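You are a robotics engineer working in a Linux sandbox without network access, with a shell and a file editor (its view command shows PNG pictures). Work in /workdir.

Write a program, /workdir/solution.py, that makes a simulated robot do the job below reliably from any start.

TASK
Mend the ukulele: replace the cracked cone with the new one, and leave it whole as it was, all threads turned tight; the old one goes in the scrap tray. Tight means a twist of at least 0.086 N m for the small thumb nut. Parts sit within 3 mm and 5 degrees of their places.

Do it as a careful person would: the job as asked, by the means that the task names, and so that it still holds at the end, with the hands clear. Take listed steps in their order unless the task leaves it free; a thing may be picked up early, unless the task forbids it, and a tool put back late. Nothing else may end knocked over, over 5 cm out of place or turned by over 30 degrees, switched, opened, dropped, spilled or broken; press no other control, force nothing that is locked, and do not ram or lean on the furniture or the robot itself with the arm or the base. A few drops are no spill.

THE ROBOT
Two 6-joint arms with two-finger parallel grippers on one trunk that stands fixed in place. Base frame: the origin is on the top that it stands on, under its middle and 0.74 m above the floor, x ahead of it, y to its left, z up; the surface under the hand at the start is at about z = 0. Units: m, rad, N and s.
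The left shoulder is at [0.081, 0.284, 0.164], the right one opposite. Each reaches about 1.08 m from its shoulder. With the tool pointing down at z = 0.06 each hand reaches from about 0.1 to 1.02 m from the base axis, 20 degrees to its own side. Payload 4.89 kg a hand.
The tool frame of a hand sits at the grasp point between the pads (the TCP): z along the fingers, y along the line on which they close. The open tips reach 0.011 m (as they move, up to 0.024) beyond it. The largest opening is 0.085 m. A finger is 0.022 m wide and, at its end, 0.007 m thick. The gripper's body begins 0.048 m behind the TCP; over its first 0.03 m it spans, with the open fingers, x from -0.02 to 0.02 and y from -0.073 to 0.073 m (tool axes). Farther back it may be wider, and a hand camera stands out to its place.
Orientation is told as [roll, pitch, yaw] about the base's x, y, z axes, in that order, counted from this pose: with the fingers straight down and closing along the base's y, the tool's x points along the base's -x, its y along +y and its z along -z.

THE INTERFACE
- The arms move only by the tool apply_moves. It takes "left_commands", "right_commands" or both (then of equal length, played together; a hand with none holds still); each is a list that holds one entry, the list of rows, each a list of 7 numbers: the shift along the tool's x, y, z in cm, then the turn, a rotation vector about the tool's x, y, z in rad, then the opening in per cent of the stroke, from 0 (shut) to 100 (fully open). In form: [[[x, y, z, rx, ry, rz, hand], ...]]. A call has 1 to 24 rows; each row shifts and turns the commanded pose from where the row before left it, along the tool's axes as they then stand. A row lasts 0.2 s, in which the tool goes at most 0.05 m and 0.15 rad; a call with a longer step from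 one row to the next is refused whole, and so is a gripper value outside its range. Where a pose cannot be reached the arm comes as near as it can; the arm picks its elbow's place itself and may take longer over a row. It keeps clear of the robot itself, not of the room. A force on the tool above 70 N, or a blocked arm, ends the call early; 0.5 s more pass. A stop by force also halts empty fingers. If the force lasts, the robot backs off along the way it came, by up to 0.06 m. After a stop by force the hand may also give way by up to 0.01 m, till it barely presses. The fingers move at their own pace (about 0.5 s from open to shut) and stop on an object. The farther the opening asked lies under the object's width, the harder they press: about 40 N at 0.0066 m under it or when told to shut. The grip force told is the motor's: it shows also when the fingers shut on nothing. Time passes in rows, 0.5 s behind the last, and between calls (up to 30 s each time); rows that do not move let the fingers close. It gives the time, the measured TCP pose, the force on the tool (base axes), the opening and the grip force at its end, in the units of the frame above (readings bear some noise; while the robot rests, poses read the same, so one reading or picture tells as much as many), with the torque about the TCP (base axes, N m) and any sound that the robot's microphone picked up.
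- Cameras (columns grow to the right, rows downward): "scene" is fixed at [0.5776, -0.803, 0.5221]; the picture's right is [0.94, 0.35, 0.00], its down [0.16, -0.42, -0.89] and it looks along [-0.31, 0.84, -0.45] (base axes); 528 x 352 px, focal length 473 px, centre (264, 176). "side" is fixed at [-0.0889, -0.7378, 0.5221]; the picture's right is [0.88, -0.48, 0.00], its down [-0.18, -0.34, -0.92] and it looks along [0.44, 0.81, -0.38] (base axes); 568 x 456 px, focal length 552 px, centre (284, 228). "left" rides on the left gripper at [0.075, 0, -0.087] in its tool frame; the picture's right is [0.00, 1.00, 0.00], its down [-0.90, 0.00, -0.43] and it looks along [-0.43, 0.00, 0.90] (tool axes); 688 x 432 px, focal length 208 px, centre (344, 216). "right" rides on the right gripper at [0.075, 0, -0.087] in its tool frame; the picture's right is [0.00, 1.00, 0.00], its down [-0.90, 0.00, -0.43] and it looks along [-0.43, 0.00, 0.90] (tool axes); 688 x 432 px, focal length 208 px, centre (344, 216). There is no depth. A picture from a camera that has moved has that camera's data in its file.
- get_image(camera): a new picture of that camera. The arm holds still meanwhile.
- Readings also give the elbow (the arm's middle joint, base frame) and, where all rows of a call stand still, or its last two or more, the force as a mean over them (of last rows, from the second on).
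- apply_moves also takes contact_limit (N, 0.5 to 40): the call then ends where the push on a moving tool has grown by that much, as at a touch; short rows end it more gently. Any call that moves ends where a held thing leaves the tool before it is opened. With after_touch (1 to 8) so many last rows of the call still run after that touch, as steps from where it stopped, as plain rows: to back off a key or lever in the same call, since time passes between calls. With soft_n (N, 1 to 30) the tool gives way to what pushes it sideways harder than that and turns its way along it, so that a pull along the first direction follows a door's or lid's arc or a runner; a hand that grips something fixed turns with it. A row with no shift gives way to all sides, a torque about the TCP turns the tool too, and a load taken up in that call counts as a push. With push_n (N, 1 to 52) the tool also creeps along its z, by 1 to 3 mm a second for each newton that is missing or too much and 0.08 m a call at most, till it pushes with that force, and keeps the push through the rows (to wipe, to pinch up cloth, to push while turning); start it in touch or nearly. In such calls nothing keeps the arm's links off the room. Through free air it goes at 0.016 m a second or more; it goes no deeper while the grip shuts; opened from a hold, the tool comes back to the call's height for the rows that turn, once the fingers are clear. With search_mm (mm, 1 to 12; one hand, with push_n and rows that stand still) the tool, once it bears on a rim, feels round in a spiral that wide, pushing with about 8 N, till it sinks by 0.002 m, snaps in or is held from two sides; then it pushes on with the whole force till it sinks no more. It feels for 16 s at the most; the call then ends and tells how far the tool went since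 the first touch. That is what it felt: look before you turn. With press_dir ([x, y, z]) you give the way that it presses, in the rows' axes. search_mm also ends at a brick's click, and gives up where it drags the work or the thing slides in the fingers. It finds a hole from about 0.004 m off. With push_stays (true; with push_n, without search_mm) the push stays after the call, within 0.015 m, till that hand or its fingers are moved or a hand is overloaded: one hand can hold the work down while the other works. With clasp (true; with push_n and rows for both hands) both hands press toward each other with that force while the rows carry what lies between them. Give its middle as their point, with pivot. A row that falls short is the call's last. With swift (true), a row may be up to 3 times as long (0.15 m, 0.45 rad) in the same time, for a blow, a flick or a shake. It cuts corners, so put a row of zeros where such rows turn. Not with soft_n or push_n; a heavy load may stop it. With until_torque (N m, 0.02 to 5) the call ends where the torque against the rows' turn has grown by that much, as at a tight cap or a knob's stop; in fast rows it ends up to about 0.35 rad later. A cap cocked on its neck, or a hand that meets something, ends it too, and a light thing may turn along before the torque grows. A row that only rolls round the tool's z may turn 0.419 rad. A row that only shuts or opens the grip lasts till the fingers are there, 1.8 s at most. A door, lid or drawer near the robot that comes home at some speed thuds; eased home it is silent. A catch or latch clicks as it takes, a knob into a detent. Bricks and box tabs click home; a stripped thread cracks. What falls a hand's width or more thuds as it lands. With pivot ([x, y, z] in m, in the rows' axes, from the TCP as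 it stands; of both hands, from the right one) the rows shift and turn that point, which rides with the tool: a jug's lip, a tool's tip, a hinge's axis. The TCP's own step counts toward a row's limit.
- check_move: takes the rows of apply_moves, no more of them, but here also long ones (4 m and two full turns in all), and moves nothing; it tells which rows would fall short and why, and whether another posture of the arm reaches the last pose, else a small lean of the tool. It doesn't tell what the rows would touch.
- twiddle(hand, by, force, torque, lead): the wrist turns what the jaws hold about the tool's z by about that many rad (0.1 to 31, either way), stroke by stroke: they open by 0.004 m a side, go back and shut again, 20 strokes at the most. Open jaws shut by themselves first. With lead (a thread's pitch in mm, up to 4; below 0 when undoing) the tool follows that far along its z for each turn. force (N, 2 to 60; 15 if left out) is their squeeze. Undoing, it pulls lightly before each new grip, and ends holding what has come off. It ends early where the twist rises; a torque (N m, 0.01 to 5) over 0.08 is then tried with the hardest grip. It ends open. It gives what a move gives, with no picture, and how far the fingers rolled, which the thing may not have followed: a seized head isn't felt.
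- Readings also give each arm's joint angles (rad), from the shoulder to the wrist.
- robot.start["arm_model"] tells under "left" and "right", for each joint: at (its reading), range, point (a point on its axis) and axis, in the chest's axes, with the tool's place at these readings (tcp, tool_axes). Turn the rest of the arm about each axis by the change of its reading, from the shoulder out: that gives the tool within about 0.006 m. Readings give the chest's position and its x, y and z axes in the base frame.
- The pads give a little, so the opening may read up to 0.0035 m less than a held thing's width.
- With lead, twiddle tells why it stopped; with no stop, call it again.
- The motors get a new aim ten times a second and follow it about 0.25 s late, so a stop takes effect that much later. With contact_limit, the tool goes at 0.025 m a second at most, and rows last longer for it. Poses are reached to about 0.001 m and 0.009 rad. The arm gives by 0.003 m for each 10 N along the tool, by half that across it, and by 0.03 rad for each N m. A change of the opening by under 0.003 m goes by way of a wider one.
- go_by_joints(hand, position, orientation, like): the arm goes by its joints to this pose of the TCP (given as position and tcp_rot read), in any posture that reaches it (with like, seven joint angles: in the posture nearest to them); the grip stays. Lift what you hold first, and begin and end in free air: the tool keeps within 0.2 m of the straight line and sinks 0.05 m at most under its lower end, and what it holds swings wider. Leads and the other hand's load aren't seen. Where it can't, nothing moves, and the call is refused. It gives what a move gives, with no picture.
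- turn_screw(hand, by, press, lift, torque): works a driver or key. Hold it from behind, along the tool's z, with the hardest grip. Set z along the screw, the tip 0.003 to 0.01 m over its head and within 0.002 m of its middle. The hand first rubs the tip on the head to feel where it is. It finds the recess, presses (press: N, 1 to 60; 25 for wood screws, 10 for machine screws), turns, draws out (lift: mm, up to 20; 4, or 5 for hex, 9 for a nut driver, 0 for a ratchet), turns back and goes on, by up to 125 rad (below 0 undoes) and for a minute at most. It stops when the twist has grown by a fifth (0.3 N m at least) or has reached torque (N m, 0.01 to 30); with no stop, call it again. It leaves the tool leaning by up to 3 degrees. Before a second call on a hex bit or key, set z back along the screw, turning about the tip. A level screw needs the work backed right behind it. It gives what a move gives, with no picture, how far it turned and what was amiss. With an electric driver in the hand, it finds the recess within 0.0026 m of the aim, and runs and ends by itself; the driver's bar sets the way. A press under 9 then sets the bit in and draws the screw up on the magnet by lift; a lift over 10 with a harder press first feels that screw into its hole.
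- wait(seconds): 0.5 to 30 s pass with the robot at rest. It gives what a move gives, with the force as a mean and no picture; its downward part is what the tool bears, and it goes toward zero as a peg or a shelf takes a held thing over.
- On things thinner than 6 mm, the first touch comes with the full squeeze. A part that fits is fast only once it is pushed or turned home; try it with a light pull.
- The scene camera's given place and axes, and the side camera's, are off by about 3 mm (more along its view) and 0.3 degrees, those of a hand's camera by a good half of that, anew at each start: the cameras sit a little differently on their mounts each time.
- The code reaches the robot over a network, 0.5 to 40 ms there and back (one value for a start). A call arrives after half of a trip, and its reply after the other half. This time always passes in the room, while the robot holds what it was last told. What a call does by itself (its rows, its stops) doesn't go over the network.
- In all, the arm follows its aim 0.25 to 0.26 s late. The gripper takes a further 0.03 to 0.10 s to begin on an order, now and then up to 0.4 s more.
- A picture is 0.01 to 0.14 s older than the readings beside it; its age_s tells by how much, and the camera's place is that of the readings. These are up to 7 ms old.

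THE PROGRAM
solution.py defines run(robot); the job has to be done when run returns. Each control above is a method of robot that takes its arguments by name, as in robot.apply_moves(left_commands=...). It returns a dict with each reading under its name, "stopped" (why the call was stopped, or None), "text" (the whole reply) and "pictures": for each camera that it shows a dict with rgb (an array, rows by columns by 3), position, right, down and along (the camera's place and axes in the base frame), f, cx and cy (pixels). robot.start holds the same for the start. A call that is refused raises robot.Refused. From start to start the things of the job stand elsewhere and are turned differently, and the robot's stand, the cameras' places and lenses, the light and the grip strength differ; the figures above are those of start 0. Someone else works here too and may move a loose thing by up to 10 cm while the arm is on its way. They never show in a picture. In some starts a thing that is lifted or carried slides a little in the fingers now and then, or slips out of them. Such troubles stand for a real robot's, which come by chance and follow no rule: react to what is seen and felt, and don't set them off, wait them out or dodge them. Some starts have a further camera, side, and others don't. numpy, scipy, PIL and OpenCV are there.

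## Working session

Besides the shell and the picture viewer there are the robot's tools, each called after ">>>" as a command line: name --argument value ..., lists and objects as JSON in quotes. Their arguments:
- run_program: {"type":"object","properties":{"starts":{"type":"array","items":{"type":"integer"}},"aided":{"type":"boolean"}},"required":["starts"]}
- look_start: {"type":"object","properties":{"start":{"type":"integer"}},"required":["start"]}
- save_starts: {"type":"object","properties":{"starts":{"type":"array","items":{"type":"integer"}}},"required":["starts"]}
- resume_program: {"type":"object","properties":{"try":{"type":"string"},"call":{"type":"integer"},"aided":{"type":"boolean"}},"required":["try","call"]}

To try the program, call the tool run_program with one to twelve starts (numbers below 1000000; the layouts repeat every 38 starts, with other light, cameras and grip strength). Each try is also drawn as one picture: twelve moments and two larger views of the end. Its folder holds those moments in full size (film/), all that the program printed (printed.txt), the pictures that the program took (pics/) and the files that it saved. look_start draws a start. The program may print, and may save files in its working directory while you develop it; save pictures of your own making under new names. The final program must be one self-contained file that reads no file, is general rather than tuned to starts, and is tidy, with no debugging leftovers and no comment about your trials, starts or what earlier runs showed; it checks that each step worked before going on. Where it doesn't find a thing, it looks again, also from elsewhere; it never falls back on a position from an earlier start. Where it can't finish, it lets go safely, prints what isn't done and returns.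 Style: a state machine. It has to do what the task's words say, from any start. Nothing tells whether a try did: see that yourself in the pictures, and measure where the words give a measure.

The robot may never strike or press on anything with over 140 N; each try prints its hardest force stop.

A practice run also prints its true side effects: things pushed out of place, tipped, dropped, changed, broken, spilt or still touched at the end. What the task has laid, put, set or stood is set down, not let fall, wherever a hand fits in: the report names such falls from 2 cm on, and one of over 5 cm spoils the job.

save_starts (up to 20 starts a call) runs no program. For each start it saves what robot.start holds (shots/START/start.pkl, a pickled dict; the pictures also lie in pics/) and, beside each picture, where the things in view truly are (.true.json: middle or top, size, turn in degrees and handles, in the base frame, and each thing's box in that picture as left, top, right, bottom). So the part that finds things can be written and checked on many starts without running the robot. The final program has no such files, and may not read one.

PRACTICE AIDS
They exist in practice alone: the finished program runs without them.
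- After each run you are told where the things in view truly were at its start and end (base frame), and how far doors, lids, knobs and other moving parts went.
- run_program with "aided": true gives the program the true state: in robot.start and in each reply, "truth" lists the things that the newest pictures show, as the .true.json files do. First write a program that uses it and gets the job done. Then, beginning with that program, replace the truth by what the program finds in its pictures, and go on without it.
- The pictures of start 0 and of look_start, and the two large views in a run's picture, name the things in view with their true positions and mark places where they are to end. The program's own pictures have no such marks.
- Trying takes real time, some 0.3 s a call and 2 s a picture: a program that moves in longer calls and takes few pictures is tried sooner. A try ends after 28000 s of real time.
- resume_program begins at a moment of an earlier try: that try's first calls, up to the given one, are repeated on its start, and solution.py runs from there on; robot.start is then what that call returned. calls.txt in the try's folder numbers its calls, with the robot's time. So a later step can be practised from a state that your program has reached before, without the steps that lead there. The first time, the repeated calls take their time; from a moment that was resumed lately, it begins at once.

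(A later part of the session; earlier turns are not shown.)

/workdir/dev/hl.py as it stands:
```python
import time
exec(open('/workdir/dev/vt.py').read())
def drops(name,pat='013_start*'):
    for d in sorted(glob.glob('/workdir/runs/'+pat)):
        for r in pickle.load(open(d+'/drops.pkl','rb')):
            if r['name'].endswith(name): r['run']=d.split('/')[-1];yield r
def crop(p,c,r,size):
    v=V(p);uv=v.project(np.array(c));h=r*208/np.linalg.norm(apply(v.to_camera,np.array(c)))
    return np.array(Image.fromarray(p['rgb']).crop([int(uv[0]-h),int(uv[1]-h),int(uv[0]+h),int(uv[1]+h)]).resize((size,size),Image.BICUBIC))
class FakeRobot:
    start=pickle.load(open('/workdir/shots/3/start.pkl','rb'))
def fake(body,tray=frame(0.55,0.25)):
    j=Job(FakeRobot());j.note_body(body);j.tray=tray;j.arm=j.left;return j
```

>>> run_program --starts '[137,138,139,140,141,142,143,144,145,146,147,148]' --aided true

```text
start 137: the program ran to its end; ended at 2123 s after 885 calls; force stops 0; side effects: none; picture: runs/028_start137/film.png
truly, at the start (base frame, m): new cone middle [0.256, 0.318, 0.014], turned 44.0 degrees; biscuit bridge middle [0.257, 0.03, 0.077], turned -90.0 degrees; cover plate middle [0.257, 0.03, 0.086], turned -90.0 degrees; tailpiece middle [0.257, 0.114, 0.081], turned -90.0 degrees; small thumb nut middle [0.257, 0.114, 0.086], turned -90.0 degrees; small thumb nut middle [0.323, -0.022, 0.083], turned -90.0 degrees; small thumb nut middle [0.191, -0.022, 0.083], turned -90.0 degrees; cracked cone middle [0.257, 0.03, 0.059], turned -90.0 degrees; scrap tray top [0.522, 0.252, 0.004], turned -126.0 degrees; leaflet middle [0.527, -0.141, 0.133], turned -85.0 degrees; scrap tray middle [0.522, 0.252, 0.018], turned -126.0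 degrees; resonator ukulele middle [0.257, -0.168, 0.047], turned -90.0 degrees
truly, at the end (base frame, m): new cone middle [0.255, 0.033, 0.059], turned 45.0 degrees; biscuit bridge middle [0.255, 0.034, 0.077], turned -90.0 degrees; cover plate middle [0.254, 0.034, 0.086], turned -89.0 degrees; tailpiece middle [0.253, 0.117, 0.081], turned -88.0 degrees; small thumb nut middle [0.253, 0.117, 0.085], turned -128.0 degrees; small thumb nut middle [0.322, -0.017, 0.082], turned -117.0 degrees; small thumb nut middle [0.189, -0.019, 0.082], turned -128.0 degrees; cracked cone middle [0.52, 0.252, 0.018], turned -89.0 degrees; scrap tray top [0.522, 0.252, 0.004], turned -126.0 degrees; resonator ukulele middle [0.258, -0.165, 0.047], turned -89.0 degrees; leaflet middle [0.527, -0.141, 0.133], turned -85.0 degrees
While trying to put the cracked cone in the scrap tray: the part left the fingers (injected).
While trying to fit the new cone, the biscuit bridge, the cover plate and the tailpiece: the part left the fingers (injected).
While trying to fit the new cone, the biscuit bridge, the cover plate and the tailpiece: the part left the fingers (injected).
The ukulele is mended.

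start 138: the program ran to its end; ended at 2284 s after 1024 calls; force stops 0; side effects: none; picture: runs/028_start138/film.png
truly, at the start (base frame, m): new cone middle [0.324, 0.274, 0.014], turned -71.0 degrees; biscuit bridge middle [0.357, 0.03, 0.077], turned -90.0 degrees; cover plate middle [0.357, 0.03, 0.086], turned -90.0 degrees; tailpiece middle [0.357, 0.114, 0.081], turned -90.0 degrees; small thumb nut middle [0.357, 0.114, 0.086], turned -90.0 degrees; small thumb nut middle [0.423, -0.022, 0.083], turned -90.0 degrees; small thumb nut middle [0.291, -0.022, 0.083], turned -90.0 degrees; cracked cone middle [0.357, 0.03, 0.059], turned -90.0 degrees; scrap tray top [0.615, 0.27, 0.004], turned -116.0 degrees; leaflet middle [0.673, -0.139, 0.133], turned -88.0 degrees; scrap tray middle [0.615, 0.27, 0.018], turned -116.0 degrees; resonator ukulele middle [0.357, -0.168, 0.047], turned -90.0 degrees
truly, at the end (base frame, m): new cone middle [0.352, 0.032, 0.059], turned -73.0 degrees; biscuit bridge middle [0.353, 0.032, 0.077], turned -89.0 degrees; cover plate middle [0.353, 0.032, 0.086], turned -88.0 degrees; tailpiece middle [0.35, 0.116, 0.081], turned -91.0 degrees; small thumb nut middle [0.35, 0.116, 0.085], turned -108.0 degrees; small thumb nut middle [0.42, -0.018, 0.082], turned -137.0 degrees; small thumb nut middle [0.288, -0.021, 0.082], turned 53.0 degrees; cracked cone middle [0.615, 0.273, 0.018], turned -90.0 degrees; scrap tray top [0.617, 0.273, 0.004], turned -118.0 degrees; resonator ukulele middle [0.358, -0.166, 0.047], turned -88.0 degrees
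While trying to take off the thumb nuts: the part left the fingers (injected).
While trying to take off the tailpiece, the cover plate and the biscuit bridge: the part left the fingers (injected).
While trying to take off the tailpiece, the cover plate and the biscuit bridge: the part left the fingers.
While trying to fit the new cone, the biscuit bridge, the cover plate and the tailpiece: the part left the fingers (injected).
While trying to fit and tighten the thumb nuts: the part left the fingers (injected).
The ukulele is mended.

start 139: the program ran to its end; ended at 2254 s after 1000 calls; force stops 0; side effects: none; picture: runs/028_start139/film.png
truly, at the start (base frame, m): new cone middle [0.24, 0.374, 0.014], turned -99.0 degrees; biscuit bridge middle [0.357, 0.03, 0.077], turned -90.0 degrees; cover plate middle [0.357, 0.03, 0.086], turned -90.0 degrees; tailpiece middle [0.357, 0.114, 0.081], turned -90.0 degrees; small thumb nut middle [0.357, 0.114, 0.086], turned -90.0 degrees; small thumb nut middle [0.423, -0.022, 0.083], turned -90.0 degrees; small thumb nut middle [0.291, -0.022, 0.083], turned -90.0 degrees; cracked cone middle [0.357, 0.03, 0.059], turned -90.0 degrees; scrap tray top [0.486, 0.328, 0.004], turned -108.0 degrees; leaflet middle [0.632, -0.105, 0.133], turned -90.0 degrees; resonator ukulele middle [0.357, -0.168, 0.047], turned -90.0 degrees; scrap tray middle [0.486, 0.328, 0.018], turned -108.0 degrees
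truly, at the end (base frame, m): new cone middle [0.354, 0.033, 0.059], turned -99.0 degrees; biscuit bridge middle [0.354, 0.034, 0.077], turned -89.0 degrees; cover plate middle [0.353, 0.032, 0.086], turned -89.0 degrees; tailpiece middle [0.352, 0.116, 0.081], turned -88.0 degrees; small thumb nut middle [0.352, 0.117, 0.085], turned -139.0 degrees; small thumb nut middle [0.421, -0.018, 0.082], turned -49.0 degrees; small thumb nut middle [0.288, -0.02, 0.082], turned -119.0 degrees; cracked cone middle [0.486, 0.329, 0.018], turned -89.0 degrees; scrap tray top [0.486, 0.328, 0.004], turned -108.0 degrees; resonator ukulele middle [0.358, -0.165, 0.047], turned -89.0 degrees; leaflet middle [0.632, -0.105, 0.133], turned -90.0 degrees
While trying to take off the thumb nuts: the part left the fingers (injected).
While trying to take off the tailpiece, the cover plate and the biscuit bridge: the part left the fingers (injected).
While trying to take off the tailpiece, the cover plate and the biscuit bridge: the part left the fingers (injected).
While trying to fit the new cone, the biscuit bridge, the cover plate and the tailpiece: the part left the fingers.
The ukulele is mended.

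start 140: the program ran to its end; ended at 2875 s after 1593 calls; force stops 0; side effects: none; picture: runs/028_start140/film.png
truly, at the start (base frame, m): new cone middle [0.073, 0.244, 0.014], turned 167.0 degrees; biscuit bridge middle [0.257, -0.02, 0.077], turned -90.0 degrees; cover plate middle [0.257, -0.02, 0.086], turned -90.0 degrees; tailpiece middle [0.257, 0.064, 0.081], turned -90.0 degrees; small thumb nut middle [0.257, 0.064, 0.086], turned -90.0 degrees; small thumb nut middle [0.323, -0.072, 0.083], turned -90.0 degrees; small thumb nut middle [0.191, -0.072, 0.083], turned -90.0 degrees; cracked cone middle [0.257, -0.02, 0.059], turned -90.0 degrees; scrap tray top [0.391, 0.265, 0.004], turned -125.0 degrees; leaflet middle [0.57, -0.126, 0.133], turned -87.0 degrees; scrap tray middle [0.391, 0.265, 0.018], turned -125.0 degrees; resonator ukulele middle [0.257, -0.218, 0.047], turned -90.0 degrees
truly, at the end (base frame, m): new cone middle [0.254, -0.018, 0.059], turned 153.0 degrees; biscuit bridge middle [0.254, -0.018, 0.077], turned -89.0 degrees; cover plate middle [0.254, -0.017, 0.086], turned -88.0 degrees; tailpiece middle [0.251, 0.067, 0.081], turned -87.0 degrees; small thumb nut middle [0.251, 0.067, 0.085], turned -141.0 degrees; small thumb nut middle [0.322, -0.067, 0.082], turned -131.0 degrees; small thumb nut middle [0.189, -0.071, 0.082], turned -52.0 degrees; cracked cone middle [0.39, 0.265, 0.018], turned -88.0 degrees; scrap tray top [0.391, 0.265, 0.004], turned -125.0 degrees; resonator ukulele middle [0.26, -0.215, 0.047], turned -88.0 degrees; leaflet middle [0.57, -0.126, 0.133], turned -87.0 degrees
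While trying to take off the thumb nuts: the part left the fingers (injected).
While trying to take off the tailpiece, the cover plate and the biscuit bridge: the part left the fingers (injected).
While trying to put the cracked cone in the scrap tray: the part left the fingers (injected).
While trying to fit the new cone, the biscuit bridge, the cover plate and the tailpiece: the part left the fingers (injected).
While trying to fit the new cone, the biscuit bridge, the cover plate and the tailpiece: there is no place to stand a part up.
While trying to fit the new cone, the biscuit bridge, the cover plate and the tailpiece: the right arm cannot get there.
While trying to fit the new cone, the biscuit bridge, the cover plate and the tailpiece: the right arm cannot get there.
While trying to fit the new cone, the biscuit bridge, the cover plate and the tailpiece: there is no place to stand a part up.
While trying to fit the new cone, the biscuit bridge, the cover plate and the tailpiece: the part left the fingers (injected).
While trying to fit the new cone, the biscuit bridge, the cover plate and the tailpiece: the part left the fingers.
While trying to fit and tighten the thumb nuts: the part left the fingers (injected).
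While trying to fit and tighten the thumb nuts: the tailpiece has turned with the nut.
The ukulele is mended.

start 141: the program ran to its end; ended at 2749 s after 1368 calls; force stops 0; side effects: none; picture: runs/028_start141/film.png
truly, at the start (base frame, m): new cone middle [0.091, 0.246, 0.014], turned 179.0 degrees; biscuit bridge middle [0.257, -0.02, 0.077], turned -90.0 degrees; cover plate middle [0.257, -0.02, 0.086], turned -90.0 degrees; tailpiece middle [0.257, 0.064, 0.081], turned -90.0 degrees; small thumb nut middle [0.257, 0.064, 0.086], turned -90.0 degrees; small thumb nut middle [0.323, -0.072, 0.083], turned -90.0 degrees; small thumb nut middle [0.191, -0.072, 0.083], turned -90.0 degrees; cracked cone middle [0.257, -0.02, 0.059], turned -90.0 degrees; scrap tray top [0.339, 0.287, 0.004], turned -124.0 degrees; leaflet middle [0.549, -0.216, 0.133], turned -90.0 degrees; resonator ukulele middle [0.257, -0.218, 0.047], turned -90.0 degrees; scrap tray middle [0.339, 0.287, 0.018], turned -124.0 degrees
truly, at the end (base frame, m): new cone middle [0.255, -0.017, 0.059], turned 178.0 degrees; biscuit bridge middle [0.255, -0.018, 0.077], turned -89.0 degrees; cover plate middle [0.254, -0.016, 0.086], turned -89.0 degrees; tailpiece middle [0.253, 0.067, 0.081], turned -89.0 degrees; small thumb nut middle [0.252, 0.067, 0.085], turned -150.0 degrees; small thumb nut middle [0.321, -0.068, 0.082], turned -118.0 degrees; small thumb nut middle [0.189, -0.07, 0.082], turned 50.0 degrees; cracked cone middle [0.341, 0.291, 0.018], turned -90.0 degrees; scrap tray top [0.341, 0.291, 0.004], turned -122.0 degrees; resonator ukulele middle [0.258, -0.215, 0.047], turned -89.0 degrees; leaflet middle [0.549, -0.216, 0.133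], turned -90.0 degrees
While trying to take off the tailpiece, the cover plate and the biscuit bridge: the part left the fingers (injected).
While trying to fit the new cone, the biscuit bridge, the cover plate and the tailpiece: the part left the fingers (injected).
While trying to fit the new cone, the biscuit bridge, the cover plate and the tailpiece: the fingers did not get round the biscuit bridge.
While trying to fit the new cone, the biscuit bridge, the cover plate and the tailpiece: the part left the fingers (injected).
While trying to fit the new cone, the biscuit bridge, the cover plate and the tailpiece: the part left the fingers (injected).
While trying to fit the new cone, the biscuit bridge, the cover plate and the tailpiece: the part left the fingers.
While trying to fit and tighten the thumb nuts: the part left the fingers (injected).
The ukulele is mended.

start 142: the program ran to its end; ended at 2253 s after 980 calls; force stops 0; side effects: none; picture: runs/028_start142/film.png
truly, at the start (base frame, m): new cone middle [0.19, 0.242, 0.014], turned -39.0 degrees; biscuit bridge middle [0.307, -0.02, 0.077], turned -90.0 degrees; cover plate middle [0.307, -0.02, 0.086], turned -90.0 degrees; tailpiece middle [0.307, 0.064, 0.081], turned -90.0 degrees; small thumb nut middle [0.307, 0.064, 0.086], turned -90.0 degrees; small thumb nut middle [0.373, -0.072, 0.083], turned -90.0 degrees; small thumb nut middle [0.241, -0.072, 0.083], turned -90.0 degrees; cracked cone middle [0.307, -0.02, 0.059], turned -90.0 degrees; scrap tray top [0.454, 0.275, 0.004], turned -103.0 degrees; leaflet middle [0.574, -0.115, 0.133], turned -85.0 degrees; scrap tray middle [0.454, 0.275, 0.018], turned -103.0 degrees; resonator ukulele middle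 [0.307, -0.218, 0.047], turned -90.0 degrees
truly, at the end (base frame, m): new cone middle [0.303, -0.017, 0.059], turned -39.0 degrees; biscuit bridge middle [0.303, -0.017, 0.077], turned -89.0 degrees; cover plate middle [0.303, -0.019, 0.086], turned -89.0 degrees; tailpiece middle [0.302, 0.066, 0.081], turned -88.0 degrees; small thumb nut middle [0.301, 0.066, 0.085], turned -57.0 degrees; small thumb nut middle [0.37, -0.068, 0.082], turned -155.0 degrees; small thumb nut middle [0.238, -0.071, 0.082], turned 50.0 degrees; cracked cone middle [0.454, 0.275, 0.018], turned -89.0 degrees; scrap tray top [0.454, 0.275, 0.004], turned -103.0 degrees; resonator ukulele middle [0.307, -0.215, 0.047], turned -89.0 degrees; leaflet middle [0.574, -0.115, 0.133], turned -85.0 degrees
While trying to take off the thumb nuts: the part left the fingers (injected).
While trying to take off the thumb nuts: the part left the fingers.
While trying to take off the tailpiece, the cover plate and the biscuit bridge: the part left the fingers (injected).
While trying to take off the tailpiece, the cover plate and the biscuit bridge: something is in the way of the left hand.
While trying to fit the new cone, the biscuit bridge, the cover plate and the tailpiece: the part left the fingers (injected).
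While trying to fit the new cone, the biscuit bridge, the cover plate and the tailpiece: the part left the fingers.
The ukulele is mended.

start 143: the program ran to its end; ended at 2303 s after 1028 calls; force stops 0; side effects: none; picture: runs/028_start143/film.png
truly, at the start (base frame, m): new cone middle [0.102, 0.247, 0.014], turned -31.0 degrees; biscuit bridge middle [0.307, -0.02, 0.077], turned -90.0 degrees; cover plate middle [0.307, -0.02, 0.086], turned -90.0 degrees; tailpiece middle [0.307, 0.064, 0.081], turned -90.0 degrees; small thumb nut middle [0.307, 0.064, 0.086], turned -90.0 degrees; small thumb nut middle [0.373, -0.072, 0.083], turned -90.0 degrees; small thumb nut middle [0.241, -0.072, 0.083], turned -90.0 degrees; cracked cone middle [0.307, -0.02, 0.059], turned -90.0 degrees; scrap tray top [0.507, 0.256, 0.004], turned -71.0 degrees; leaflet middle [0.56, -0.189, 0.133], turned -92.0 degrees; scrap tray middle [0.507, 0.256, 0.018], turned -71.0 degrees; resonator ukulele middle [0.307, -0.218, 0.047], turned -90.0 degrees
truly, at the end (base frame, m): new cone middle [0.303, -0.018, 0.059], turned -30.0 degrees; biscuit bridge middle [0.303, -0.017, 0.077], turned -86.0 degrees; cover plate middle [0.301, -0.018, 0.086], turned -88.0 degrees; tailpiece middle [0.3, 0.065, 0.081], turned -88.0 degrees; small thumb nut middle [0.3, 0.066, 0.085], turned -142.0 degrees; small thumb nut middle [0.37, -0.068, 0.082], turned 65.0 degrees; small thumb nut middle [0.238, -0.071, 0.082], turned -110.0 degrees; cracked cone middle [0.506, 0.257, 0.018], turned -89.0 degrees; scrap tray top [0.507, 0.256, 0.004], turned -71.0 degrees; resonator ukulele middle [0.308, -0.216, 0.047], turned -88.0 degrees; leaflet middle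 [0.56, -0.189, 0.133], turned -92.0 degrees
While trying to take off the thumb nuts: the part left the fingers (injected).
While trying to take off the tailpiece, the cover plate and the biscuit bridge: the part left the fingers.
While trying to take off the tailpiece, the cover plate and the biscuit bridge: the part left the fingers (injected).
While trying to fit the new cone, the biscuit bridge, the cover plate and the tailpiece: the part left the fingers (injected).
While trying to fit the new cone, the biscuit bridge, the cover plate and the tailpiece: the part left the fingers (injected).
The ukulele is mended.

start 144: the program ran to its end; ended at 4721 s after 2649 calls; force stops 0; side effects: none; picture: runs/028_start144/film.png
truly, at the start (base frame, m): new cone middle [0.104, 0.23, 0.014], turned 105.0 degrees; biscuit bridge middle [0.307, -0.02, 0.077], turned -90.0 degrees; cover plate middle [0.307, -0.02, 0.086], turned -90.0 degrees; tailpiece middle [0.307, 0.064, 0.081], turned -90.0 degrees; small thumb nut middle [0.307, 0.064, 0.086], turned -90.0 degrees; small thumb nut middle [0.373, -0.072, 0.083], turned -90.0 degrees; small thumb nut middle [0.241, -0.072, 0.083], turned -90.0 degrees; cracked cone middle [0.307, -0.02, 0.059], turned -90.0 degrees; scrap tray top [0.478, 0.221, 0.004], turned -105.0 degrees; leaflet middle [0.598, -0.198, 0.133], turned -88.0 degrees; scrap tray middle [0.478, 0.221, 0.018], turned -105.0 degrees; resonator ukulele middle [0.307, -0.218, 0.047], turned -90.0 degrees
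truly, at the end (base frame, m): new cone middle [0.304, -0.017, 0.059], turned 105.0 degrees; biscuit bridge middle [0.304, -0.017, 0.077], turned -89.0 degrees; cover plate middle [0.303, -0.018, 0.086], turned -89.0 degrees; tailpiece middle [0.303, 0.066, 0.081], turned -89.0 degrees; small thumb nut middle [0.302, 0.066, 0.085], turned -144.0 degrees; small thumb nut middle [0.371, -0.068, 0.082], turned -135.0 degrees; small thumb nut middle [0.238, -0.071, 0.082], turned -135.0 degrees; cracked cone middle [0.477, 0.221, 0.018], turned -85.0 degrees; scrap tray top [0.478, 0.221, 0.004], turned -105.0 degrees; resonator ukulele middle [0.307, -0.216, 0.047], turned -89.0 degrees; leaflet middle [0.598, -0.198, 0.133], turned -88.0 degrees
While trying to take off the tailpiece, the cover plate and the biscuit bridge: the part left the fingers (injected).
While trying to take off the tailpiece, the cover plate and the biscuit bridge: the part left the fingers (injected).
While trying to take off the tailpiece, the cover plate and the biscuit bridge: the part left the fingers (injected).
While trying to take off the tailpiece, the cover plate and the biscuit bridge: the biscuit bridge was not found.
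While trying to take off the tailpiece, the cover plate and the biscuit bridge: the biscuit bridge was not found.
While trying to take off the tailpiece, the cover plate and the biscuit bridge: the biscuit bridge was not found.
While trying to take off the tailpiece, the cover plate and the biscuit bridge: the fingers did not get round the biscuit bridge.
While trying to take off the tailpiece, the cover plate and the biscuit bridge: the biscuit bridge was not found.
While trying to take off the tailpiece, the cover plate and the biscuit bridge: the biscuit bridge was not found.
While trying to take off the tailpiece, the cover plate and the biscuit bridge: the biscuit bridge was not found.
While trying to take off the tailpiece, the cover plate and the biscuit bridge: the biscuit bridge was not found.
While trying to fit and tighten the thumb nuts: the part left the fingers (injected).
The ukulele is mended.

start 145: the program ran to its end; ended at 2451 s after 1175 calls; force stops 0; side effects: none; picture: runs/028_start145/film.png
truly, at the start (base frame, m): new cone middle [0.3, 0.211, 0.014], turned -6.0 degrees; biscuit bridge middle [0.307, -0.02, 0.077], turned -90.0 degrees; cover plate middle [0.307, -0.02, 0.086], turned -90.0 degrees; tailpiece middle [0.307, 0.064, 0.081], turned -90.0 degrees; small thumb nut middle [0.307, 0.064, 0.086], turned -90.0 degrees; small thumb nut middle [0.373, -0.072, 0.083], turned -90.0 degrees; small thumb nut middle [0.241, -0.072, 0.083], turned -90.0 degrees; cracked cone middle [0.307, -0.02, 0.059], turned -90.0 degrees; scrap tray top [0.555, 0.122, 0.004], turned -99.0 degrees; leaflet middle [0.617, -0.217, 0.133], turned -85.0 degrees; scrap tray middle [0.555, 0.122, 0.018], turned -99.0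 degrees; resonator ukulele middle [0.307, -0.218, 0.047], turned -90.0 degrees
truly, at the end (base frame, m): new cone middle [0.305, -0.019, 0.059], turned -6.0 degrees; biscuit bridge middle [0.305, -0.018, 0.077], turned -89.0 degrees; cover plate middle [0.305, -0.018, 0.086], turned -89.0 degrees; tailpiece middle [0.303, 0.065, 0.081], turned -89.0 degrees; small thumb nut middle [0.303, 0.067, 0.085], turned -138.0 degrees; small thumb nut middle [0.371, -0.068, 0.082], turned -120.0 degrees; small thumb nut middle [0.238, -0.07, 0.082], turned -106.0 degrees; cracked cone middle [0.554, 0.123, 0.018], turned -90.0 degrees; scrap tray top [0.555, 0.122, 0.004], turned -99.0 degrees; resonator ukulele middle [0.306, -0.215, 0.047], turned -89.0 degrees
While trying to take off the thumb nuts: the part left the fingers (injected).
While trying to take off the thumb nuts: the part left the fingers.
While trying to take off the thumb nuts: the part left the fingers.
While trying to take off the tailpiece, the cover plate and the biscuit bridge: the part left the fingers (injected).
While trying to fit the new cone, the biscuit bridge, the cover plate and the tailpiece: the part left the fingers (injected).
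While trying to fit the new cone, the biscuit bridge, the cover plate and the tailpiece: the part left the fingers (injected).
While trying to fit the new cone, the biscuit bridge, the cover plate and the tailpiece: the part left the fingers.
While trying to fit the new cone, the biscuit bridge, the cover plate and the tailpiece: the part left the fingers.
While trying to fit and tighten the thumb nuts: the part left the fingers (injected).
While trying to fit and tighten the thumb nuts: the part left the fingers (injected).
The ukulele is mended.

start 146: the program ran to its end; ended at 2138 s after 887 calls; force stops 0; side effects: none; picture: runs/028_start146/film.png
truly, at the start (base frame, m): new cone middle [0.173, 0.223, 0.014], turned -90.0 degrees; biscuit bridge middle [0.307, -0.02, 0.077], turned -90.0 degrees; cover plate middle [0.307, -0.02, 0.086], turned -90.0 degrees; tailpiece middle [0.307, 0.064, 0.081], turned -90.0 degrees; small thumb nut middle [0.307, 0.064, 0.086], turned -90.0 degrees; small thumb nut middle [0.373, -0.072, 0.083], turned -90.0 degrees; small thumb nut middle [0.241, -0.072, 0.083], turned -90.0 degrees; cracked cone middle [0.307, -0.02, 0.059], turned -90.0 degrees; scrap tray top [0.43, 0.286, 0.004], turned -81.0 degrees; leaflet middle [0.586, -0.14, 0.133], turned -95.0 degrees; scrap tray middle [0.43, 0.286, 0.018], turned -81.0 degrees; resonator ukulele middle [0.307, -0.218, 0.047], turned -90.0 degrees
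truly, at the end (base frame, m): new cone middle [0.304, -0.017, 0.059], turned -89.0 degrees; biscuit bridge middle [0.303, -0.017, 0.077], turned -90.0 degrees; cover plate middle [0.304, -0.018, 0.086], turned -89.0 degrees; tailpiece middle [0.304, 0.066, 0.081], turned -90.0 degrees; small thumb nut middle [0.303, 0.067, 0.085], turned -94.0 degrees; small thumb nut middle [0.371, -0.068, 0.082], turned -140.0 degrees; small thumb nut middle [0.239, -0.07, 0.082], turned -139.0 degrees; cracked cone middle [0.43, 0.287, 0.018], turned -90.0 degrees; scrap tray top [0.43, 0.286, 0.004], turned -81.0 degrees; resonator ukulele middle [0.307, -0.215, 0.047], turned -89.0 degrees; leaflet middle [0.586, -0.14, 0.133], turned -95.0 degrees
While trying to take off the thumb nuts: the part left the fingers (injected).
While trying to take off the tailpiece, the cover plate and the biscuit bridge: the part left the fingers (injected).
While trying to take off the tailpiece, the cover plate and the biscuit bridge: the part left the fingers (injected).
While trying to take off the tailpiece, the cover plate and the biscuit bridge: the part left the fingers.
While trying to fit the new cone, the biscuit bridge, the cover plate and the tailpiece: the part left the fingers (injected).
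While trying to fit the new cone, the biscuit bridge, the cover plate and the tailpiece: the part left the fingers.
While trying to fit the new cone, the biscuit bridge, the cover plate and the tailpiece: the part left the fingers (injected).
The ukulele is mended.

start 147: the program ran to its end; ended at 2167 s after 970 calls; force stops 0; side effects: none; picture: runs/028_start147/film.png
truly, at the start (base frame, m): new cone middle [0.078, 0.232, 0.014], turned -16.0 degrees; biscuit bridge middle [0.307, -0.02, 0.077], turned -90.0 degrees; cover plate middle [0.307, -0.02, 0.086], turned -90.0 degrees; tailpiece middle [0.307, 0.064, 0.081], turned -90.0 degrees; small thumb nut middle [0.307, 0.064, 0.086], turned -90.0 degrees; small thumb nut middle [0.373, -0.072, 0.083], turned -90.0 degrees; small thumb nut middle [0.241, -0.072, 0.083], turned -90.0 degrees; cracked cone middle [0.307, -0.02, 0.059], turned -90.0 degrees; scrap tray top [0.424, 0.271, 0.004], turned -97.0 degrees; leaflet middle [0.567, -0.223, 0.133], turned -90.0 degrees; scrap tray middle [0.424, 0.271, 0.018], turned -97.0 degrees; resonator ukulele middle [0.307, -0.218, 0.047], turned -90.0 degrees
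truly, at the end (base frame, m): new cone middle [0.303, -0.017, 0.059], turned -16.0 degrees; biscuit bridge middle [0.303, -0.017, 0.077], turned -89.0 degrees; cover plate middle [0.303, -0.018, 0.086], turned -89.0 degrees; tailpiece middle [0.302, 0.066, 0.081], turned -89.0 degrees; small thumb nut middle [0.301, 0.066, 0.085], turned -139.0 degrees; small thumb nut middle [0.37, -0.068, 0.082], turned -140.0 degrees; small thumb nut middle [0.238, -0.071, 0.082], turned -152.0 degrees; cracked cone middle [0.423, 0.272, 0.018], turned -89.0 degrees; scrap tray top [0.424, 0.271, 0.004], turned -97.0 degrees; resonator ukulele middle [0.307, -0.216, 0.047], turned -89.0 degrees; leaflet middle [0.567, -0.223, 0.133], turned -90.0 degrees
While trying to take off the tailpiece, the cover plate and the biscuit bridge: the part left the fingers (injected).
While trying to fit and tighten the thumb nuts: the part left the fingers (injected).
While trying to fit and tighten the thumb nuts: the part left the fingers (injected).
The ukulele is mended.

start 148: the program ran to its end; ended at 2374 s after 1099 calls; force stops 0; side effects: none; picture: runs/028_start148/film.png
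truly, at the start (base frame, m): new cone middle [0.335, 0.25, 0.014], turned 96.0 degrees; biscuit bridge middle [0.357, -0.02, 0.077], turned -90.0 degrees; cover plate middle [0.357, -0.02, 0.086], turned -90.0 degrees; tailpiece middle [0.357, 0.064, 0.081], turned -90.0 degrees; small thumb nut middle [0.357, 0.064, 0.086], turned -90.0 degrees; small thumb nut middle [0.423, -0.072, 0.083], turned -90.0 degrees; small thumb nut middle [0.291, -0.072, 0.083], turned -90.0 degrees; cracked cone middle [0.357, -0.02, 0.059], turned -90.0 degrees; scrap tray top [0.589, 0.234, 0.004], turned -104.0 degrees; leaflet middle [0.629, -0.14, 0.133], turned -102.0 degrees; resonator ukulele middle [0.357, -0.218, 0.047], turned -90.0 degrees; scrap tray middle [0.589, 0.234, 0.018], turned -104.0 degrees
truly, at the end (base frame, m): new cone middle [0.352, -0.017, 0.059], turned 103.0 degrees; biscuit bridge middle [0.352, -0.017, 0.077], turned -90.0 degrees; cover plate middle [0.352, -0.018, 0.086], turned -88.0 degrees; tailpiece middle [0.351, 0.066, 0.081], turned -90.0 degrees; small thumb nut middle [0.351, 0.066, 0.085], turned 45.0 degrees; small thumb nut middle [0.42, -0.068, 0.082], turned -30.0 degrees; small thumb nut middle [0.288, -0.071, 0.082], turned -125.0 degrees; cracked cone middle [0.587, 0.236, 0.018], turned -90.0 degrees; scrap tray top [0.589, 0.234, 0.004], turned -104.0 degrees; resonator ukulele middle [0.357, -0.216, 0.047], turned -89.0 degrees; leaflet middle [0.629, -0.14, 0.133], turned -102.0 degrees
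While trying to take off the thumb nuts: the part left the fingers (injected).
While trying to take off the tailpiece, the cover plate and the biscuit bridge: the biscuit bridge is not where it was seen.
While trying to fit the new cone, the biscuit bridge, the cover plate and the tailpiece: the part left the fingers (injected).
While trying to fit the new cone, the biscuit bridge, the cover plate and the tailpiece: the part left the fingers (injected).
While trying to fit and tighten the thumb nuts: the part left the fingers (injected).
While trying to fit and tighten the thumb nuts: the part left the fingers (injected).
The ukulele is mended.
```

```bash
cd /workdir; grep -n -E "INJECT|TROUBLE|resolve|search" runs/028_start144/log.txt | cut -c1-200 | head -90
```

```text
127:[665 c132]    INJECT ('far nut', False) <294.1 -126.6 80.9|0 -0.1 0.0>
130:[666 c134]    INJECT: caught again
170:[694 c156]   INJECT ('tailpiece', False) <295.5 -67.4 96.0|-0 0.0 0.1>
173:[696 c158]   !! TROUBLE carry the part left the fingers (injected)
177:[697 c159]  > search tailpiece
186:[736 c185]   resolve tailpiece (. . . .) [295.0, -66.0, 86.0] -> (<295.8 -68.1 75.0|1 0.0 0.0> 0.8680) TRUE(296 -68 f75 y0 t0)
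259:[828 c249]    INJECT ('cover plate', False) <285.5 291.1 44.1|1 0.1 -0.0>
262:[830 c251]    !! TROUBLE feel_to the part left the fingers (injected)
266:[832 c252]  > search cover plate
273:[861 c271]   resolve cover plate (. . .) [285.0, 291.0, 11.0] -> (<286.0 291.2 0.0|1 0.0 0.0> 0.9153) TRUE(286 291 f0 y1 t0)
298:[881 c285]   INJECT ('biscuit bridge', False) <321.0 -79.7 82.5|2 0.1 -0.4>
301:[883 c287]   !! TROUBLE carry the part left the fingers (injected)
305:[884 c288]  > search biscuit bridge
314:[927 c314]   resolve biscuit bridge (. . . .) [321.0, -71.0, 62.0] -> (<321.2 -67.5 56.2|11 -7.1 42.3> 0.5217) TRUE(322 -73 f40 y174 t138)
319:[955 c327]   resolve biscuit bridge (. . . .) [330.0, -45.0, 85.0] -> (<321.5 -75.4 54.5|60 12.4 -5.2> 0.3660) TRUE(322 -73 f40 y174 t138)
324:[982 c340]   resolve biscuit bridge (. . . .) [273.0, -138.0, 92.0] -> (<278.2 -138.3 105.6|37 38.2 -123.6> 0.2841) TRUE(322 -73 f40 y174 t138)
333:[1028 c367]   resolve biscuit bridge (. . . .) [320.0, -75.0, 62.0] -> (<321.4 -67.5 56.1|-170 6.2 -42.2> 0.5296) TRUE(322 -73 f40 y174 t138)
338:[1056 c380]   resolve biscuit bridge (. . . .) [399.0, 87.0, 61.0] -> (<394.9 73.9 93.3|143 -9.4 -157.2> 0.3219) TRUE(322 -73 f40 y174 t138)
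343:[1083 c393]   resolve biscuit bridge (. . . .) [352.0, -55.0, 73.0] -> (<321.4 -67.5 56.2|165 -15.5 -39.9> 0.4832) TRUE(322 -73 f40 y174 t138)
370:[1119 c409]  > search biscuit bridge
379:[1160 c435]   resolve biscuit bridge (. . . .) [332.0, -119.0, 87.0] -> (<330.9 -120.6 94.4|-51 0.5 179.6> 0.4705) TRUE(331 -120 f73 y116 t180)
384:[1186 c448]   resolve biscuit bridge (. . . .) [370.0, -120.0, 84.0] -> (<330.6 -120.0 73.0|-46 0.0 0.0> 0.3866) TRUE(331 -120 f73 y116 t180)
389:[1211 c461]   resolve biscuit bridge (. . . .) [304.0, -132.0, 89.0] -> (<330.6 -120.3 94.5|153 -0.4 178.8> 0.3989) TRUE(331 -120 f73 y116 t180)
398:[1257 c488]   resolve biscuit bridge (. . . .) [329.0, -116.0, 89.0] -> (<331.0 -120.4 94.5|-53 1.6 179.3> 0.4691) TRUE(331 -120 f73 y116 t180)
403:[1286 c501]   resolve biscuit bridge (. . . .) [398.0, 93.0, 58.0] -> (<408.3 79.9 66.0|-51 -25.6 87.7> 0.3485) TRUE(331 -120 f73 y116 t180)
408:[1314 c514]   resolve biscuit bridge (. . . .) [252.0, -4.0, 76.0] -> (<285.8 -6.1 92.9|-174 -51.0 141.4> 0.3186) TRUE(331 -120 f73 y116 t180)
409:[1314 c514]   !! TROUBLE search the biscuit bridge was not found
413:[1314 c514]  > search biscuit bridge
422:[1364 c540]   resolve biscuit bridge (. . . .) [270.0, -134.0, 99.0] -> (<283.0 -144.0 100.3|174 -17.1 108.3> 0.2980) TRUE(331 -120 f73 y116 t180)
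427:[1391 c553]   resolve biscuit bridge (. . . .) [331.0, -120.0, 84.0] -> (<330.7 -120.5 94.7|130 -0.8 179.3> 0.4737) TRUE(331 -120 f73 y116 t180)
432:[1418 c566]   resolve biscuit bridge (. . . .) [280.0, 8.0, 85.0] -> (<304.4 20.6 76.1|21 -68.3 -11.2> 0.2871) TRUE(331 -120 f73 y116 t180)
441:[1466 c593]   resolve biscuit bridge (. . . .) [329.0, -119.0, 88.0] -> (<330.8 -120.5 94.8|-54 1.6 -179.9> 0.4784) TRUE(331 -120 f73 y116 t180)
446:[1493 c606]   resolve biscuit bridge (. . . .) [365.0, -109.0, 80.0] -> (<330.6 -120.0 94.5|-25 -0.4 179.5> 0.4329) TRUE(331 -120 f73 y116 t180)
451:[1521 c619]   resolve biscuit bridge (. . . .) [389.0, 95.0, 67.0] -> (<391.2 86.6 87.2|-30 -8.2 129.2> 0.3775) TRUE(331 -120 f73 y116 t180)
452:[1521 c619]   !! TROUBLE search the biscuit bridge was not found
456:[1527 c620]  > search biscuit bridge
465:[1570 c646]   resolve biscuit bridge (. . . .) [267.0, -137.0, 92.0] -> (<277.4 -128.7 107.9|176 16.9 -169.1> 0.3005) TRUE(331 -120 f73 y116 t180)
470:[1598 c659]   resolve biscuit bridge (. . . .) [330.0, -118.0, 89.0] -> (<330.8 -120.2 94.8|127 -1.4 -179.5> 0.4789) TRUE(331 -120 f73 y116 t180)
475:[1627 c673]   resolve biscuit bridge (. . . .) [299.0, -128.0, 101.0] -> (<331.2 -120.4 73.0|95 0.0 0.0> 0.3556) TRUE(331 -120 f73 y116 t180)
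484:[1671 c700]   resolve biscuit bridge (. . . .) [332.0, -119.0, 88.0] -> (<330.8 -120.2 94.6|134 -0.7 -179.0> 0.4676) TRUE(331 -120 f73 y116 t180)
489:[1695 c713]   resolve biscuit bridge (. . . .) [251.0, -5.0, 72.0] -> (<271.0 -5.7 85.2|178 -14.4 151.8> 0.2722) TRUE(331 -120 f73 y116 t180)
494:[1719 c726]   resolve biscuit bridge (. . . .) [389.0, -81.0, 87.0] -> (<408.9 -84.4 80.6|-136 40.5 59.4> 0.3804) TRUE(331 -120 f73 y116 t180)
495:[1719 c726]   !! TROUBLE search the biscuit bridge was not found
499:[1719 c726]  > search biscuit bridge
508:[1767 c752]   resolve biscuit bridge (. . . .) [330.0, -120.0, 84.0] -> (<330.9 -120.1 94.7|-52 0.7 179.2> 0.4827) TRUE(331 -120 f73 y116 t180)
513:[1797 c766]   resolve biscuit bridge (. . . .) [264.0, -126.0, 97.0] -> (<280.0 -129.0 106.4|21 -7.6 -179.5> 0.3326) TRUE(331 -120 f73 y116 t180)
518:[1826 c779]   resolve biscuit bridge (. . . .) [333.0, -13.0, 83.0] -> (<327.1 -4.3 91.2|-115 -67.3 143.0> 0.3269) TRUE(331 -120 f73 y116 t180)
527:[1873 c806]   resolve biscuit bridge (. . . .) [331.0, -120.0, 89.0] -> (<330.8 -120.3 94.6|130 -1.0 -179.6> 0.4693) TRUE(331 -120 f73 y116 t180)
532:[1901 c819]   resolve biscuit bridge (. . . .) [386.0, 98.0, 73.0] -> (<388.5 93.2 72.6|154 5.1 -88.1> 0.3988) TRUE(331 -120 f73 y116 t180)
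537:[1929 c832]   resolve biscuit bridge (. . . .) [369.0, -174.0, 100.0] -> (<371.7 -194.7 105.1|149 -51.3 155.3> 0.3264) TRUE(331 -120 f73 y116 t180)
565:[1972 c850]  > search biscuit bridge
574:[2010 c876]   resolve biscuit bridge (. . . .) [174.0, -223.0, 18.0] -> (<169.7 -224.2 20.7|-96 9.4 -157.5> 0.4902) TRUE(174 -223 f-7 y105 t156)
579:[2036 c889]   resolve biscuit bridge (. . . .) [215.0, -84.0, 58.0] -> (<198.6 -85.8 58.3|124 7.0 119.8> 0.3877) TRUE(174 -223 f-7 y105 t156)
584:[2060 c902]   resolve biscuit bridge (. . . .) [220.0, -108.0, 82.0] -> (<207.5 -100.4 74.4|118 -28.3 59.3> 0.4115) TRUE(174 -223 f-7 y105 t156)
593:[2104 c929]   resolve biscuit bridge (. . . .) [173.0, -222.0, 17.0] -> (<169.9 -224.3 20.3|-91 7.1 -156.6> 0.4772) TRUE(174 -223 f-7 y105 t156)
598:[2128 c942]   resolve biscuit bridge (. . . .) [178.0, -186.0, 11.0] -> (<169.8 -224.2 20.7|-59 -7.6 -155.6> 0.5223) TRUE(174 -223 f-7 y105 t156)
603:[2154 c955]   resolve biscuit bridge (. . . .) [250.0, -25.0, 73.0] -> (<229.3 -13.8 76.9|-134 58.9 -137.6> 0.3121) TRUE(174 -223 f-7 y105 t156)
629:[2192 c969]  > search biscuit bridge
638:[2231 c994]   resolve biscuit bridge (. . . .) [247.0, -186.0, 88.0] -> (<243.7 -186.6 93.4|100 -2.3 154.8> 0.4442) TRUE(248 -186 f66 y105 t156)
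643:[2256 c1007]   resolve biscuit bridge (. . . .) [221.0, -214.0, 82.0] -> (<251.9 -184.6 75.5|15 -25.0 0.3> 0.4001) TRUE(248 -186 f66 y105 t156)
648:[2282 c1020]   resolve biscuit bridge (. . . .) [267.0, -155.0, 92.0] -> (<251.8 -184.7 75.7|154 19.1 -15.8> 0.5018) TRUE(248 -186 f66 y105 t156)
657:[2326 c1047]   resolve biscuit bridge (. . . .) [247.0, -185.0, 90.0] -> (<243.9 -186.7 93.3|-78 1.3 -154.8> 0.4504) TRUE(248 -186 f66 y105 t156)
662:[2351 c1060]   resolve biscuit bridge (. . . .) [392.0, -38.0, 90.0] -> (<415.8 -69.6 75.0|-123 0.4 96.0> 0.3902) TRUE(248 -186 f66 y105 t156)
667:[2378 c1073]   resolve biscuit bridge (. . . .) [251.0, -16.0, 73.0] -> (<268.0 -10.1 85.7|14 15.0 -167.8> 0.2709) TRUE(248 -186 f66 y105 t156)
673:[2395 c1078]  !! TROUBLE pick the fingers did not get round the biscuit bridge
677:[2397 c1080]  > search biscuit bridge
686:[2440 c1107]   resolve biscuit bridge (. . . .) [249.0, -185.0, 83.0] -> (<251.8 -184.6 75.8|102 -1.6 -25.2> 0.4406) TRUE(248 -186 f66 y105 t156)
691:[2466 c1120]   resolve biscuit bridge (. . . .) [246.0, -143.0, 91.0] -> (<243.3 -173.5 93.1|-41 5.8 -96.6> 0.3436) TRUE(248 -186 f66 y105 t156)
696:[2495 c1133]   resolve biscuit bridge (. . . .) [219.0, -92.0, 83.0] -> (<205.8 -87.5 69.8|118 -3.8 68.8> 0.4335) TRUE(248 -186 f66 y105 t156)
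705:[2541 c1160]   resolve biscuit bridge (. . . .) [248.0, -185.0, 89.0] -> (<251.8 -184.6 75.8|-77 0.3 24.9> 0.4532) TRUE(248 -186 f66 y105 t156)
710:[2567 c1173]   resolve biscuit bridge (. . . .) [399.0, 89.0, 60.0] -> (<394.7 78.8 90.2|-36 -1.0 146.2> 0.3771) TRUE(248 -186 f66 y105 t156)
715:[2595 c1186]   resolve biscuit bridge (. . . .) [281.0, -180.0, 91.0] -> (<244.0 -186.6 93.2|-72 -1.6 -155.8> 0.4663) TRUE(248 -186 f66 y105 t156)
716:[2595 c1186]   !! TROUBLE search the biscuit bridge was not found
720:[2595 c1186]  > search biscuit bridge
729:[2644 c1212]   resolve biscuit bridge (. . . .) [246.0, -185.0, 88.0] -> (<243.8 -186.7 93.3|-92 8.0 -156.0> 0.4496) TRUE(248 -186 f66 y105 t156)
734:[2669 c1225]   resolve biscuit bridge (. . . .) [221.0, -96.0, 74.0] -> (<210.5 -110.6 65.9|-99 -10.0 -70.8> 0.3816) TRUE(248 -186 f66 y105 t156)
739:[2694 c1239]   resolve biscuit bridge (. . . .) [244.0, -134.0, 101.0] -> (<254.8 -132.1 91.1|-94 65.0 43.4> 0.3108) TRUE(248 -186 f66 y105 t156)
748:[2737 c1266]   resolve biscuit bridge (. . . .) [246.0, -186.0, 88.0] -> (<243.8 -186.6 93.2|-91 6.4 -156.3> 0.4530) TRUE(248 -186 f66 y105 t156)
753:[2764 c1279]   resolve biscuit bridge (. . . .) [387.0, 98.0, 71.0] -> (<391.5 93.7 81.1|-64 43.1 44.9> 0.3604) TRUE(248 -186 f66 y105 t156)
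758:[2790 c1292]   resolve biscuit bridge (. . . .) [255.0, -3.0, 77.0] -> (<285.6 -5.0 87.5|124 -54.4 -127.0> 0.3004) TRUE(248 -186 f66 y105 t156)
759:[2790 c1292]   !! TROUBLE search the biscuit bridge was not found
763:[2790 c1292]  > search biscuit bridge
772:[2839 c1318]   resolve biscuit bridge (. . . .) [247.0, -185.0, 88.0] -> (<251.8 -184.5 75.5|86 -8.3 -23.3> 0.4509) TRUE(248 -186 f66 y105 t156)
777:[2865 c1331]   resolve biscuit bridge (. . . .) [211.0, -89.0, 77.0] -> (<197.5 -84.3 33.4|119 12.0 71.8> 0.4016) TRUE(248 -186 f66 y105 t156)
782:[2893 c1344]   resolve biscuit bridge (. . . .) [230.0, -151.0, 87.0] -> (<251.7 -184.6 75.7|97 -3.5 -24.5> 0.4282) TRUE(248 -186 f66 y105 t156)
791:[2940 c1371]   resolve biscuit bridge (. . . .) [246.0, -186.0, 88.0] -> (<243.8 -186.8 93.3|-93 8.0 -156.5> 0.4438) TRUE(248 -186 f66 y105 t156)
796:[2966 c1384]   resolve biscuit bridge (. . . .) [308.0, -9.0, 80.0] -> (<293.3 20.3 85.1|173 -30.6 -63.1> 0.3067) TRUE(248 -186 f66 y105 t156)
801:[2994 c1397]   resolve biscuit bridge (. . . .) [249.0, -10.0, 75.0] -> (<229.3 -14.5 77.2|-169 67.8 -167.5> 0.2632) TRUE(248 -186 f66 y105 t156)
802:[2994 c1397]   !! TROUBLE search the biscuit bridge was not found
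806:[2994 c1397]  > search biscuit bridge
```

```bash
cd /workdir && grep -n -E "INJECT|TROUBLE|resolve|search|choose_grip|> use" runs/028_start140/log.txt | cut -c1-200 | head -60; cat /tmp/q.py
```

```text
58:[261 c77]   INJECT ('near nut', False) <201.5 -81.0 92.1|75 -0.4 -0.2>
61:[263 c79]   !! TROUBLE carry the part left the fingers (injected)
70:[286 c94]  > search near nut
79:[331 c120]   resolve near nut (. . . .) [201.0, -80.0, 86.0] -> (<200.6 -80.6 75.0|14 0.0 0.0> 0.8735) TRUE(201 -81 f75 y74 t0)
87:[341 c124]  choose_grip near nut <197.1 -128.2 73.0|-0 0.0 0.0> -> (<200.2 -80.5 102.3|0 0.0 0.0> 0.0180 False) 
202:[781 c217]  choose_grip tailpiece <315.3 -167.7 73.0|1 0.0 0.0> -> (<252.5 50.2 98.3|-89 0.0 0.0> 0.0340 False) 
248:[838 c261]  choose_grip cover plate <605.0 245.0 0.0|1 0.0 0.0> -> (<253.8 -19.2 115.3|1 0.0 0.0> 0.0160 False) 
298:[920 c300]  choose_grip biscuit bridge <279.7 -122.7 73.0|1 0.0 0.0> -> (<253.3 -19.5 105.2|1 0.0 0.0> 0.0040 False) 
319:[941 c319]    INJECT ('biscuit bridge', False) <279.4 -123.5 81.0|1 -0.1 -0.3>
322:[943 c321]    !! TROUBLE feel_to the part left the fingers (injected)
326:[944 c322]  > search biscuit bridge
335:[988 c348]   resolve biscuit bridge (. . . .) [279.0, -125.0, 89.0] -> (<279.3 -123.8 73.0|-180 0.0 0.0> 0.7778) TRUE(279 -124 f73 y0 t0)
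346:[1000 c352]  choose_grip cracked cone <390.8 266.3 4.0|55 0.0 0.0> -> (<253.4 -19.6 88.6|-0 0.0 0.0> 0.0400 False) 
372:[1033 c370]    INJECT ('cracked cone', False) <389.7 264.9 32.0|0 0.0 0.0>
375:[1035 c372]    !! TROUBLE feel_to the part left the fingers (injected)
379:[1037 c373]  > search cracked cone
386:[1071 c392]   resolve cracked cone (. . .) [391.0, 266.0, 24.0] -> (<389.9 265.1 4.0|2 0.0 0.0> 0.8650) TRUE(390 265 f4 y2 t0)
404:[1120 c423]  choose_grip new cone <253.8 -19.0 45.0|1 0.0 0.0> -> (<73.1 243.3 43.6|90 0.0 0.0> 0.0400 False) 
423:[1144 c435]   INJECT ('new cone', True) <170.0 37.1 82.4|90 0.0 -0.1>
426:[1146 c437]   !! TROUBLE carry the part left the fingers (injected)
430:[1147 c438]  > search new cone
439:[1224 c480]   resolve new cone (. . . .) [133.0, 60.0, 60.0] -> (<141.3 56.0 47.7|3 -33.0 -22.8> 0.6813) TRUE(134 61 f-4 y-119 t40)
442:[1224 c480]  choose_grip new cone <253.7 -19.3 45.0|1 0.0 0.0> -> (<120.0 71.6 80.6|-154 17.6 33.8> 0.0400 True) 
452:[1250 c492]  !! TROUBLE stand_up there is no place to stand a part up
456:[1252 c494]  > search new cone
465:[1321 c528]   resolve new cone (. . . .) [291.0, 173.0, 63.0] -> (<232.6 115.5 -5.1|-6 -6.7 70.1> 0.5649) TRUE(134 61 f-4 y-119 t40)
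470:[1367 c549]   resolve new cone (. . . .) [135.0, 62.0, 61.0] -> (<141.2 56.0 47.5|-3 -35.0 -19.7> 0.6773) TRUE(134 61 f-4 y-119 t40)
473:[1367 c549]  choose_grip new cone <253.7 -19.3 45.0|1 0.0 0.0> -> (<120.1 72.1 81.7|-170 26.9 26.9> 0.0400 True) 
482:[1397 c566]   !! TROUBLE feel_to the right arm cannot get there
488:[1401 c568]   !! TROUBLE feel_to the right arm cannot get there
495:[1407 c571]  !! TROUBLE stand_up there is no place to stand a part up
499:[1409 c573]  > search new cone
508:[1476 c607]   resolve new cone (. . . .) [291.0, 171.0, 67.0] -> (<264.1 118.6 69.6|4 -16.9 65.5> 0.5020) TRUE(134 61 f-4 y-119 t40)
513:[1522 c628]   resolve new cone (. . . .) [135.0, 60.0, 64.0] -> (<141.4 55.9 47.8|-1 -34.4 -20.6> 0.6969) TRUE(134 61 f-4 y-119 t40)
516:[1522 c628]  choose_grip new cone <253.7 -19.3 45.0|1 0.0 0.0> -> (<123.2 72.3 82.1|-166 19.8 28.8> 0.0400 True) 
547:[1605 c667]  choose_grip new cone <253.7 -19.3 45.0|1 0.0 0.0> -> (<34.1 -150.1 43.6|-0 0.0 0.0> 0.0400 False) 
600:[1663 c710]  choose_grip biscuit bridge <253.7 -19.4 66.0|1 0.0 0.0> -> (<279.3 -124.0 112.2|-0 0.0 0.0> 0.0040 False) 
639:[1693 c734]  choose_grip cover plate <253.9 -18.9 73.0|1 0.0 0.0> -> (<604.4 244.5 42.3|1 0.0 0.0> 0.0160 False) 
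697:[1769 c774]  choose_grip tailpiece <252.3 64.4 75.0|1 0.0 0.0> -> (<315.2 -183.4 96.3|-89 0.0 0.0> 0.0340 False) 
723:[1795 c790]    INJECT ('tailpiece', True) <252.4 64.5 84.5|1 0.1 -0.0>
726:[1798 c792]    !! TROUBLE feel_to the part left the fingers (injected)
729:[1799 c793]  !! TROUBLE recover the part left the fingers
733:[1801 c795]  > search tailpiece
742:[1841 c821]   resolve tailpiece (. . . .) [253.0, 64.0, 82.0] -> (<253.3 64.1 75.0|4 0.0 0.0> 0.9533) TRUE(253 64 f75 y5 t0)
753:[1852 c825]  choose_grip far nut <320.9 -70.0 75.0|1 0.0 0.0> -> (<242.6 -128.5 100.3|-0 0.0 0.0> 0.0180 False) 
775:[1869 c840]    INJECT ('far nut', True) <320.9 -70.4 85.5|-0 0.0 0.0>
778:[1871 c842]    INJECT: caught again
853:[1919 c881]  choose_grip far nut <321.1 -67.7 75.0|2 0.0 0.0> -> (<244.3 -125.0 100.3|0 0.0 0.0> 0.0180 False) 
920:[2150 c940]  choose_grip tail nut <251.7 67.4 78.0|2 0.0 0.0> -> (<222.9 -127.1 105.0|0 0.0 0.0> 0.0180 False) 
936:[2168 c954]   INJECT ('tail nut', True) <176.6 3.6 92.5|-0 0.0 0.0>
939:[2170 c956]   !! TROUBLE carry the part left the fingers (injected)
943:[2172 c957]  > search tail nut
952:[2214 c983]   resolve tail nut (. . . .) [176.0, 4.0, 85.0] -> (<176.4 3.4 75.0|-83 0.0 0.0> 0.8614) TRUE(176 3 f75 y-2 t0)
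960:[2224 c987]  choose_grip tail nut <251.6 66.8 78.0|2 0.0 0.0> -> (<176.4 3.3 107.0|-0 0.0 0.0> 0.0180 False) 
990:[2252 c1008]  choose_grip tail nut <252.1 66.8 78.0|2 0.0 0.0> -> (<221.5 -125.3 105.0|-0 0.0 0.0> 0.0180 False) 
1059:[2554 c1093] !! TROUBLE screw Trouble('the tailpiece has turned with the nut')
1092:[2631 c1127]  choose_grip near nut <189.5 -71.3 75.0|2 0.0 0.0> -> (<197.6 -125.6 100.3|0 0.0 0.0> 0.0180 False) 
exec(open('/workdir/dev/hl.py').read())
ims=[]
for run,c,r,ns in eval(sys.argv[1]):
    for n in ns:
        p=pickle.load(open(f'/workdir/runs/{run}/p{n:03d}.pkl','rb'));ims.append(crop(p,np.array(c)*MM,r*MM,320))
sheet(ims,cols=4)
```

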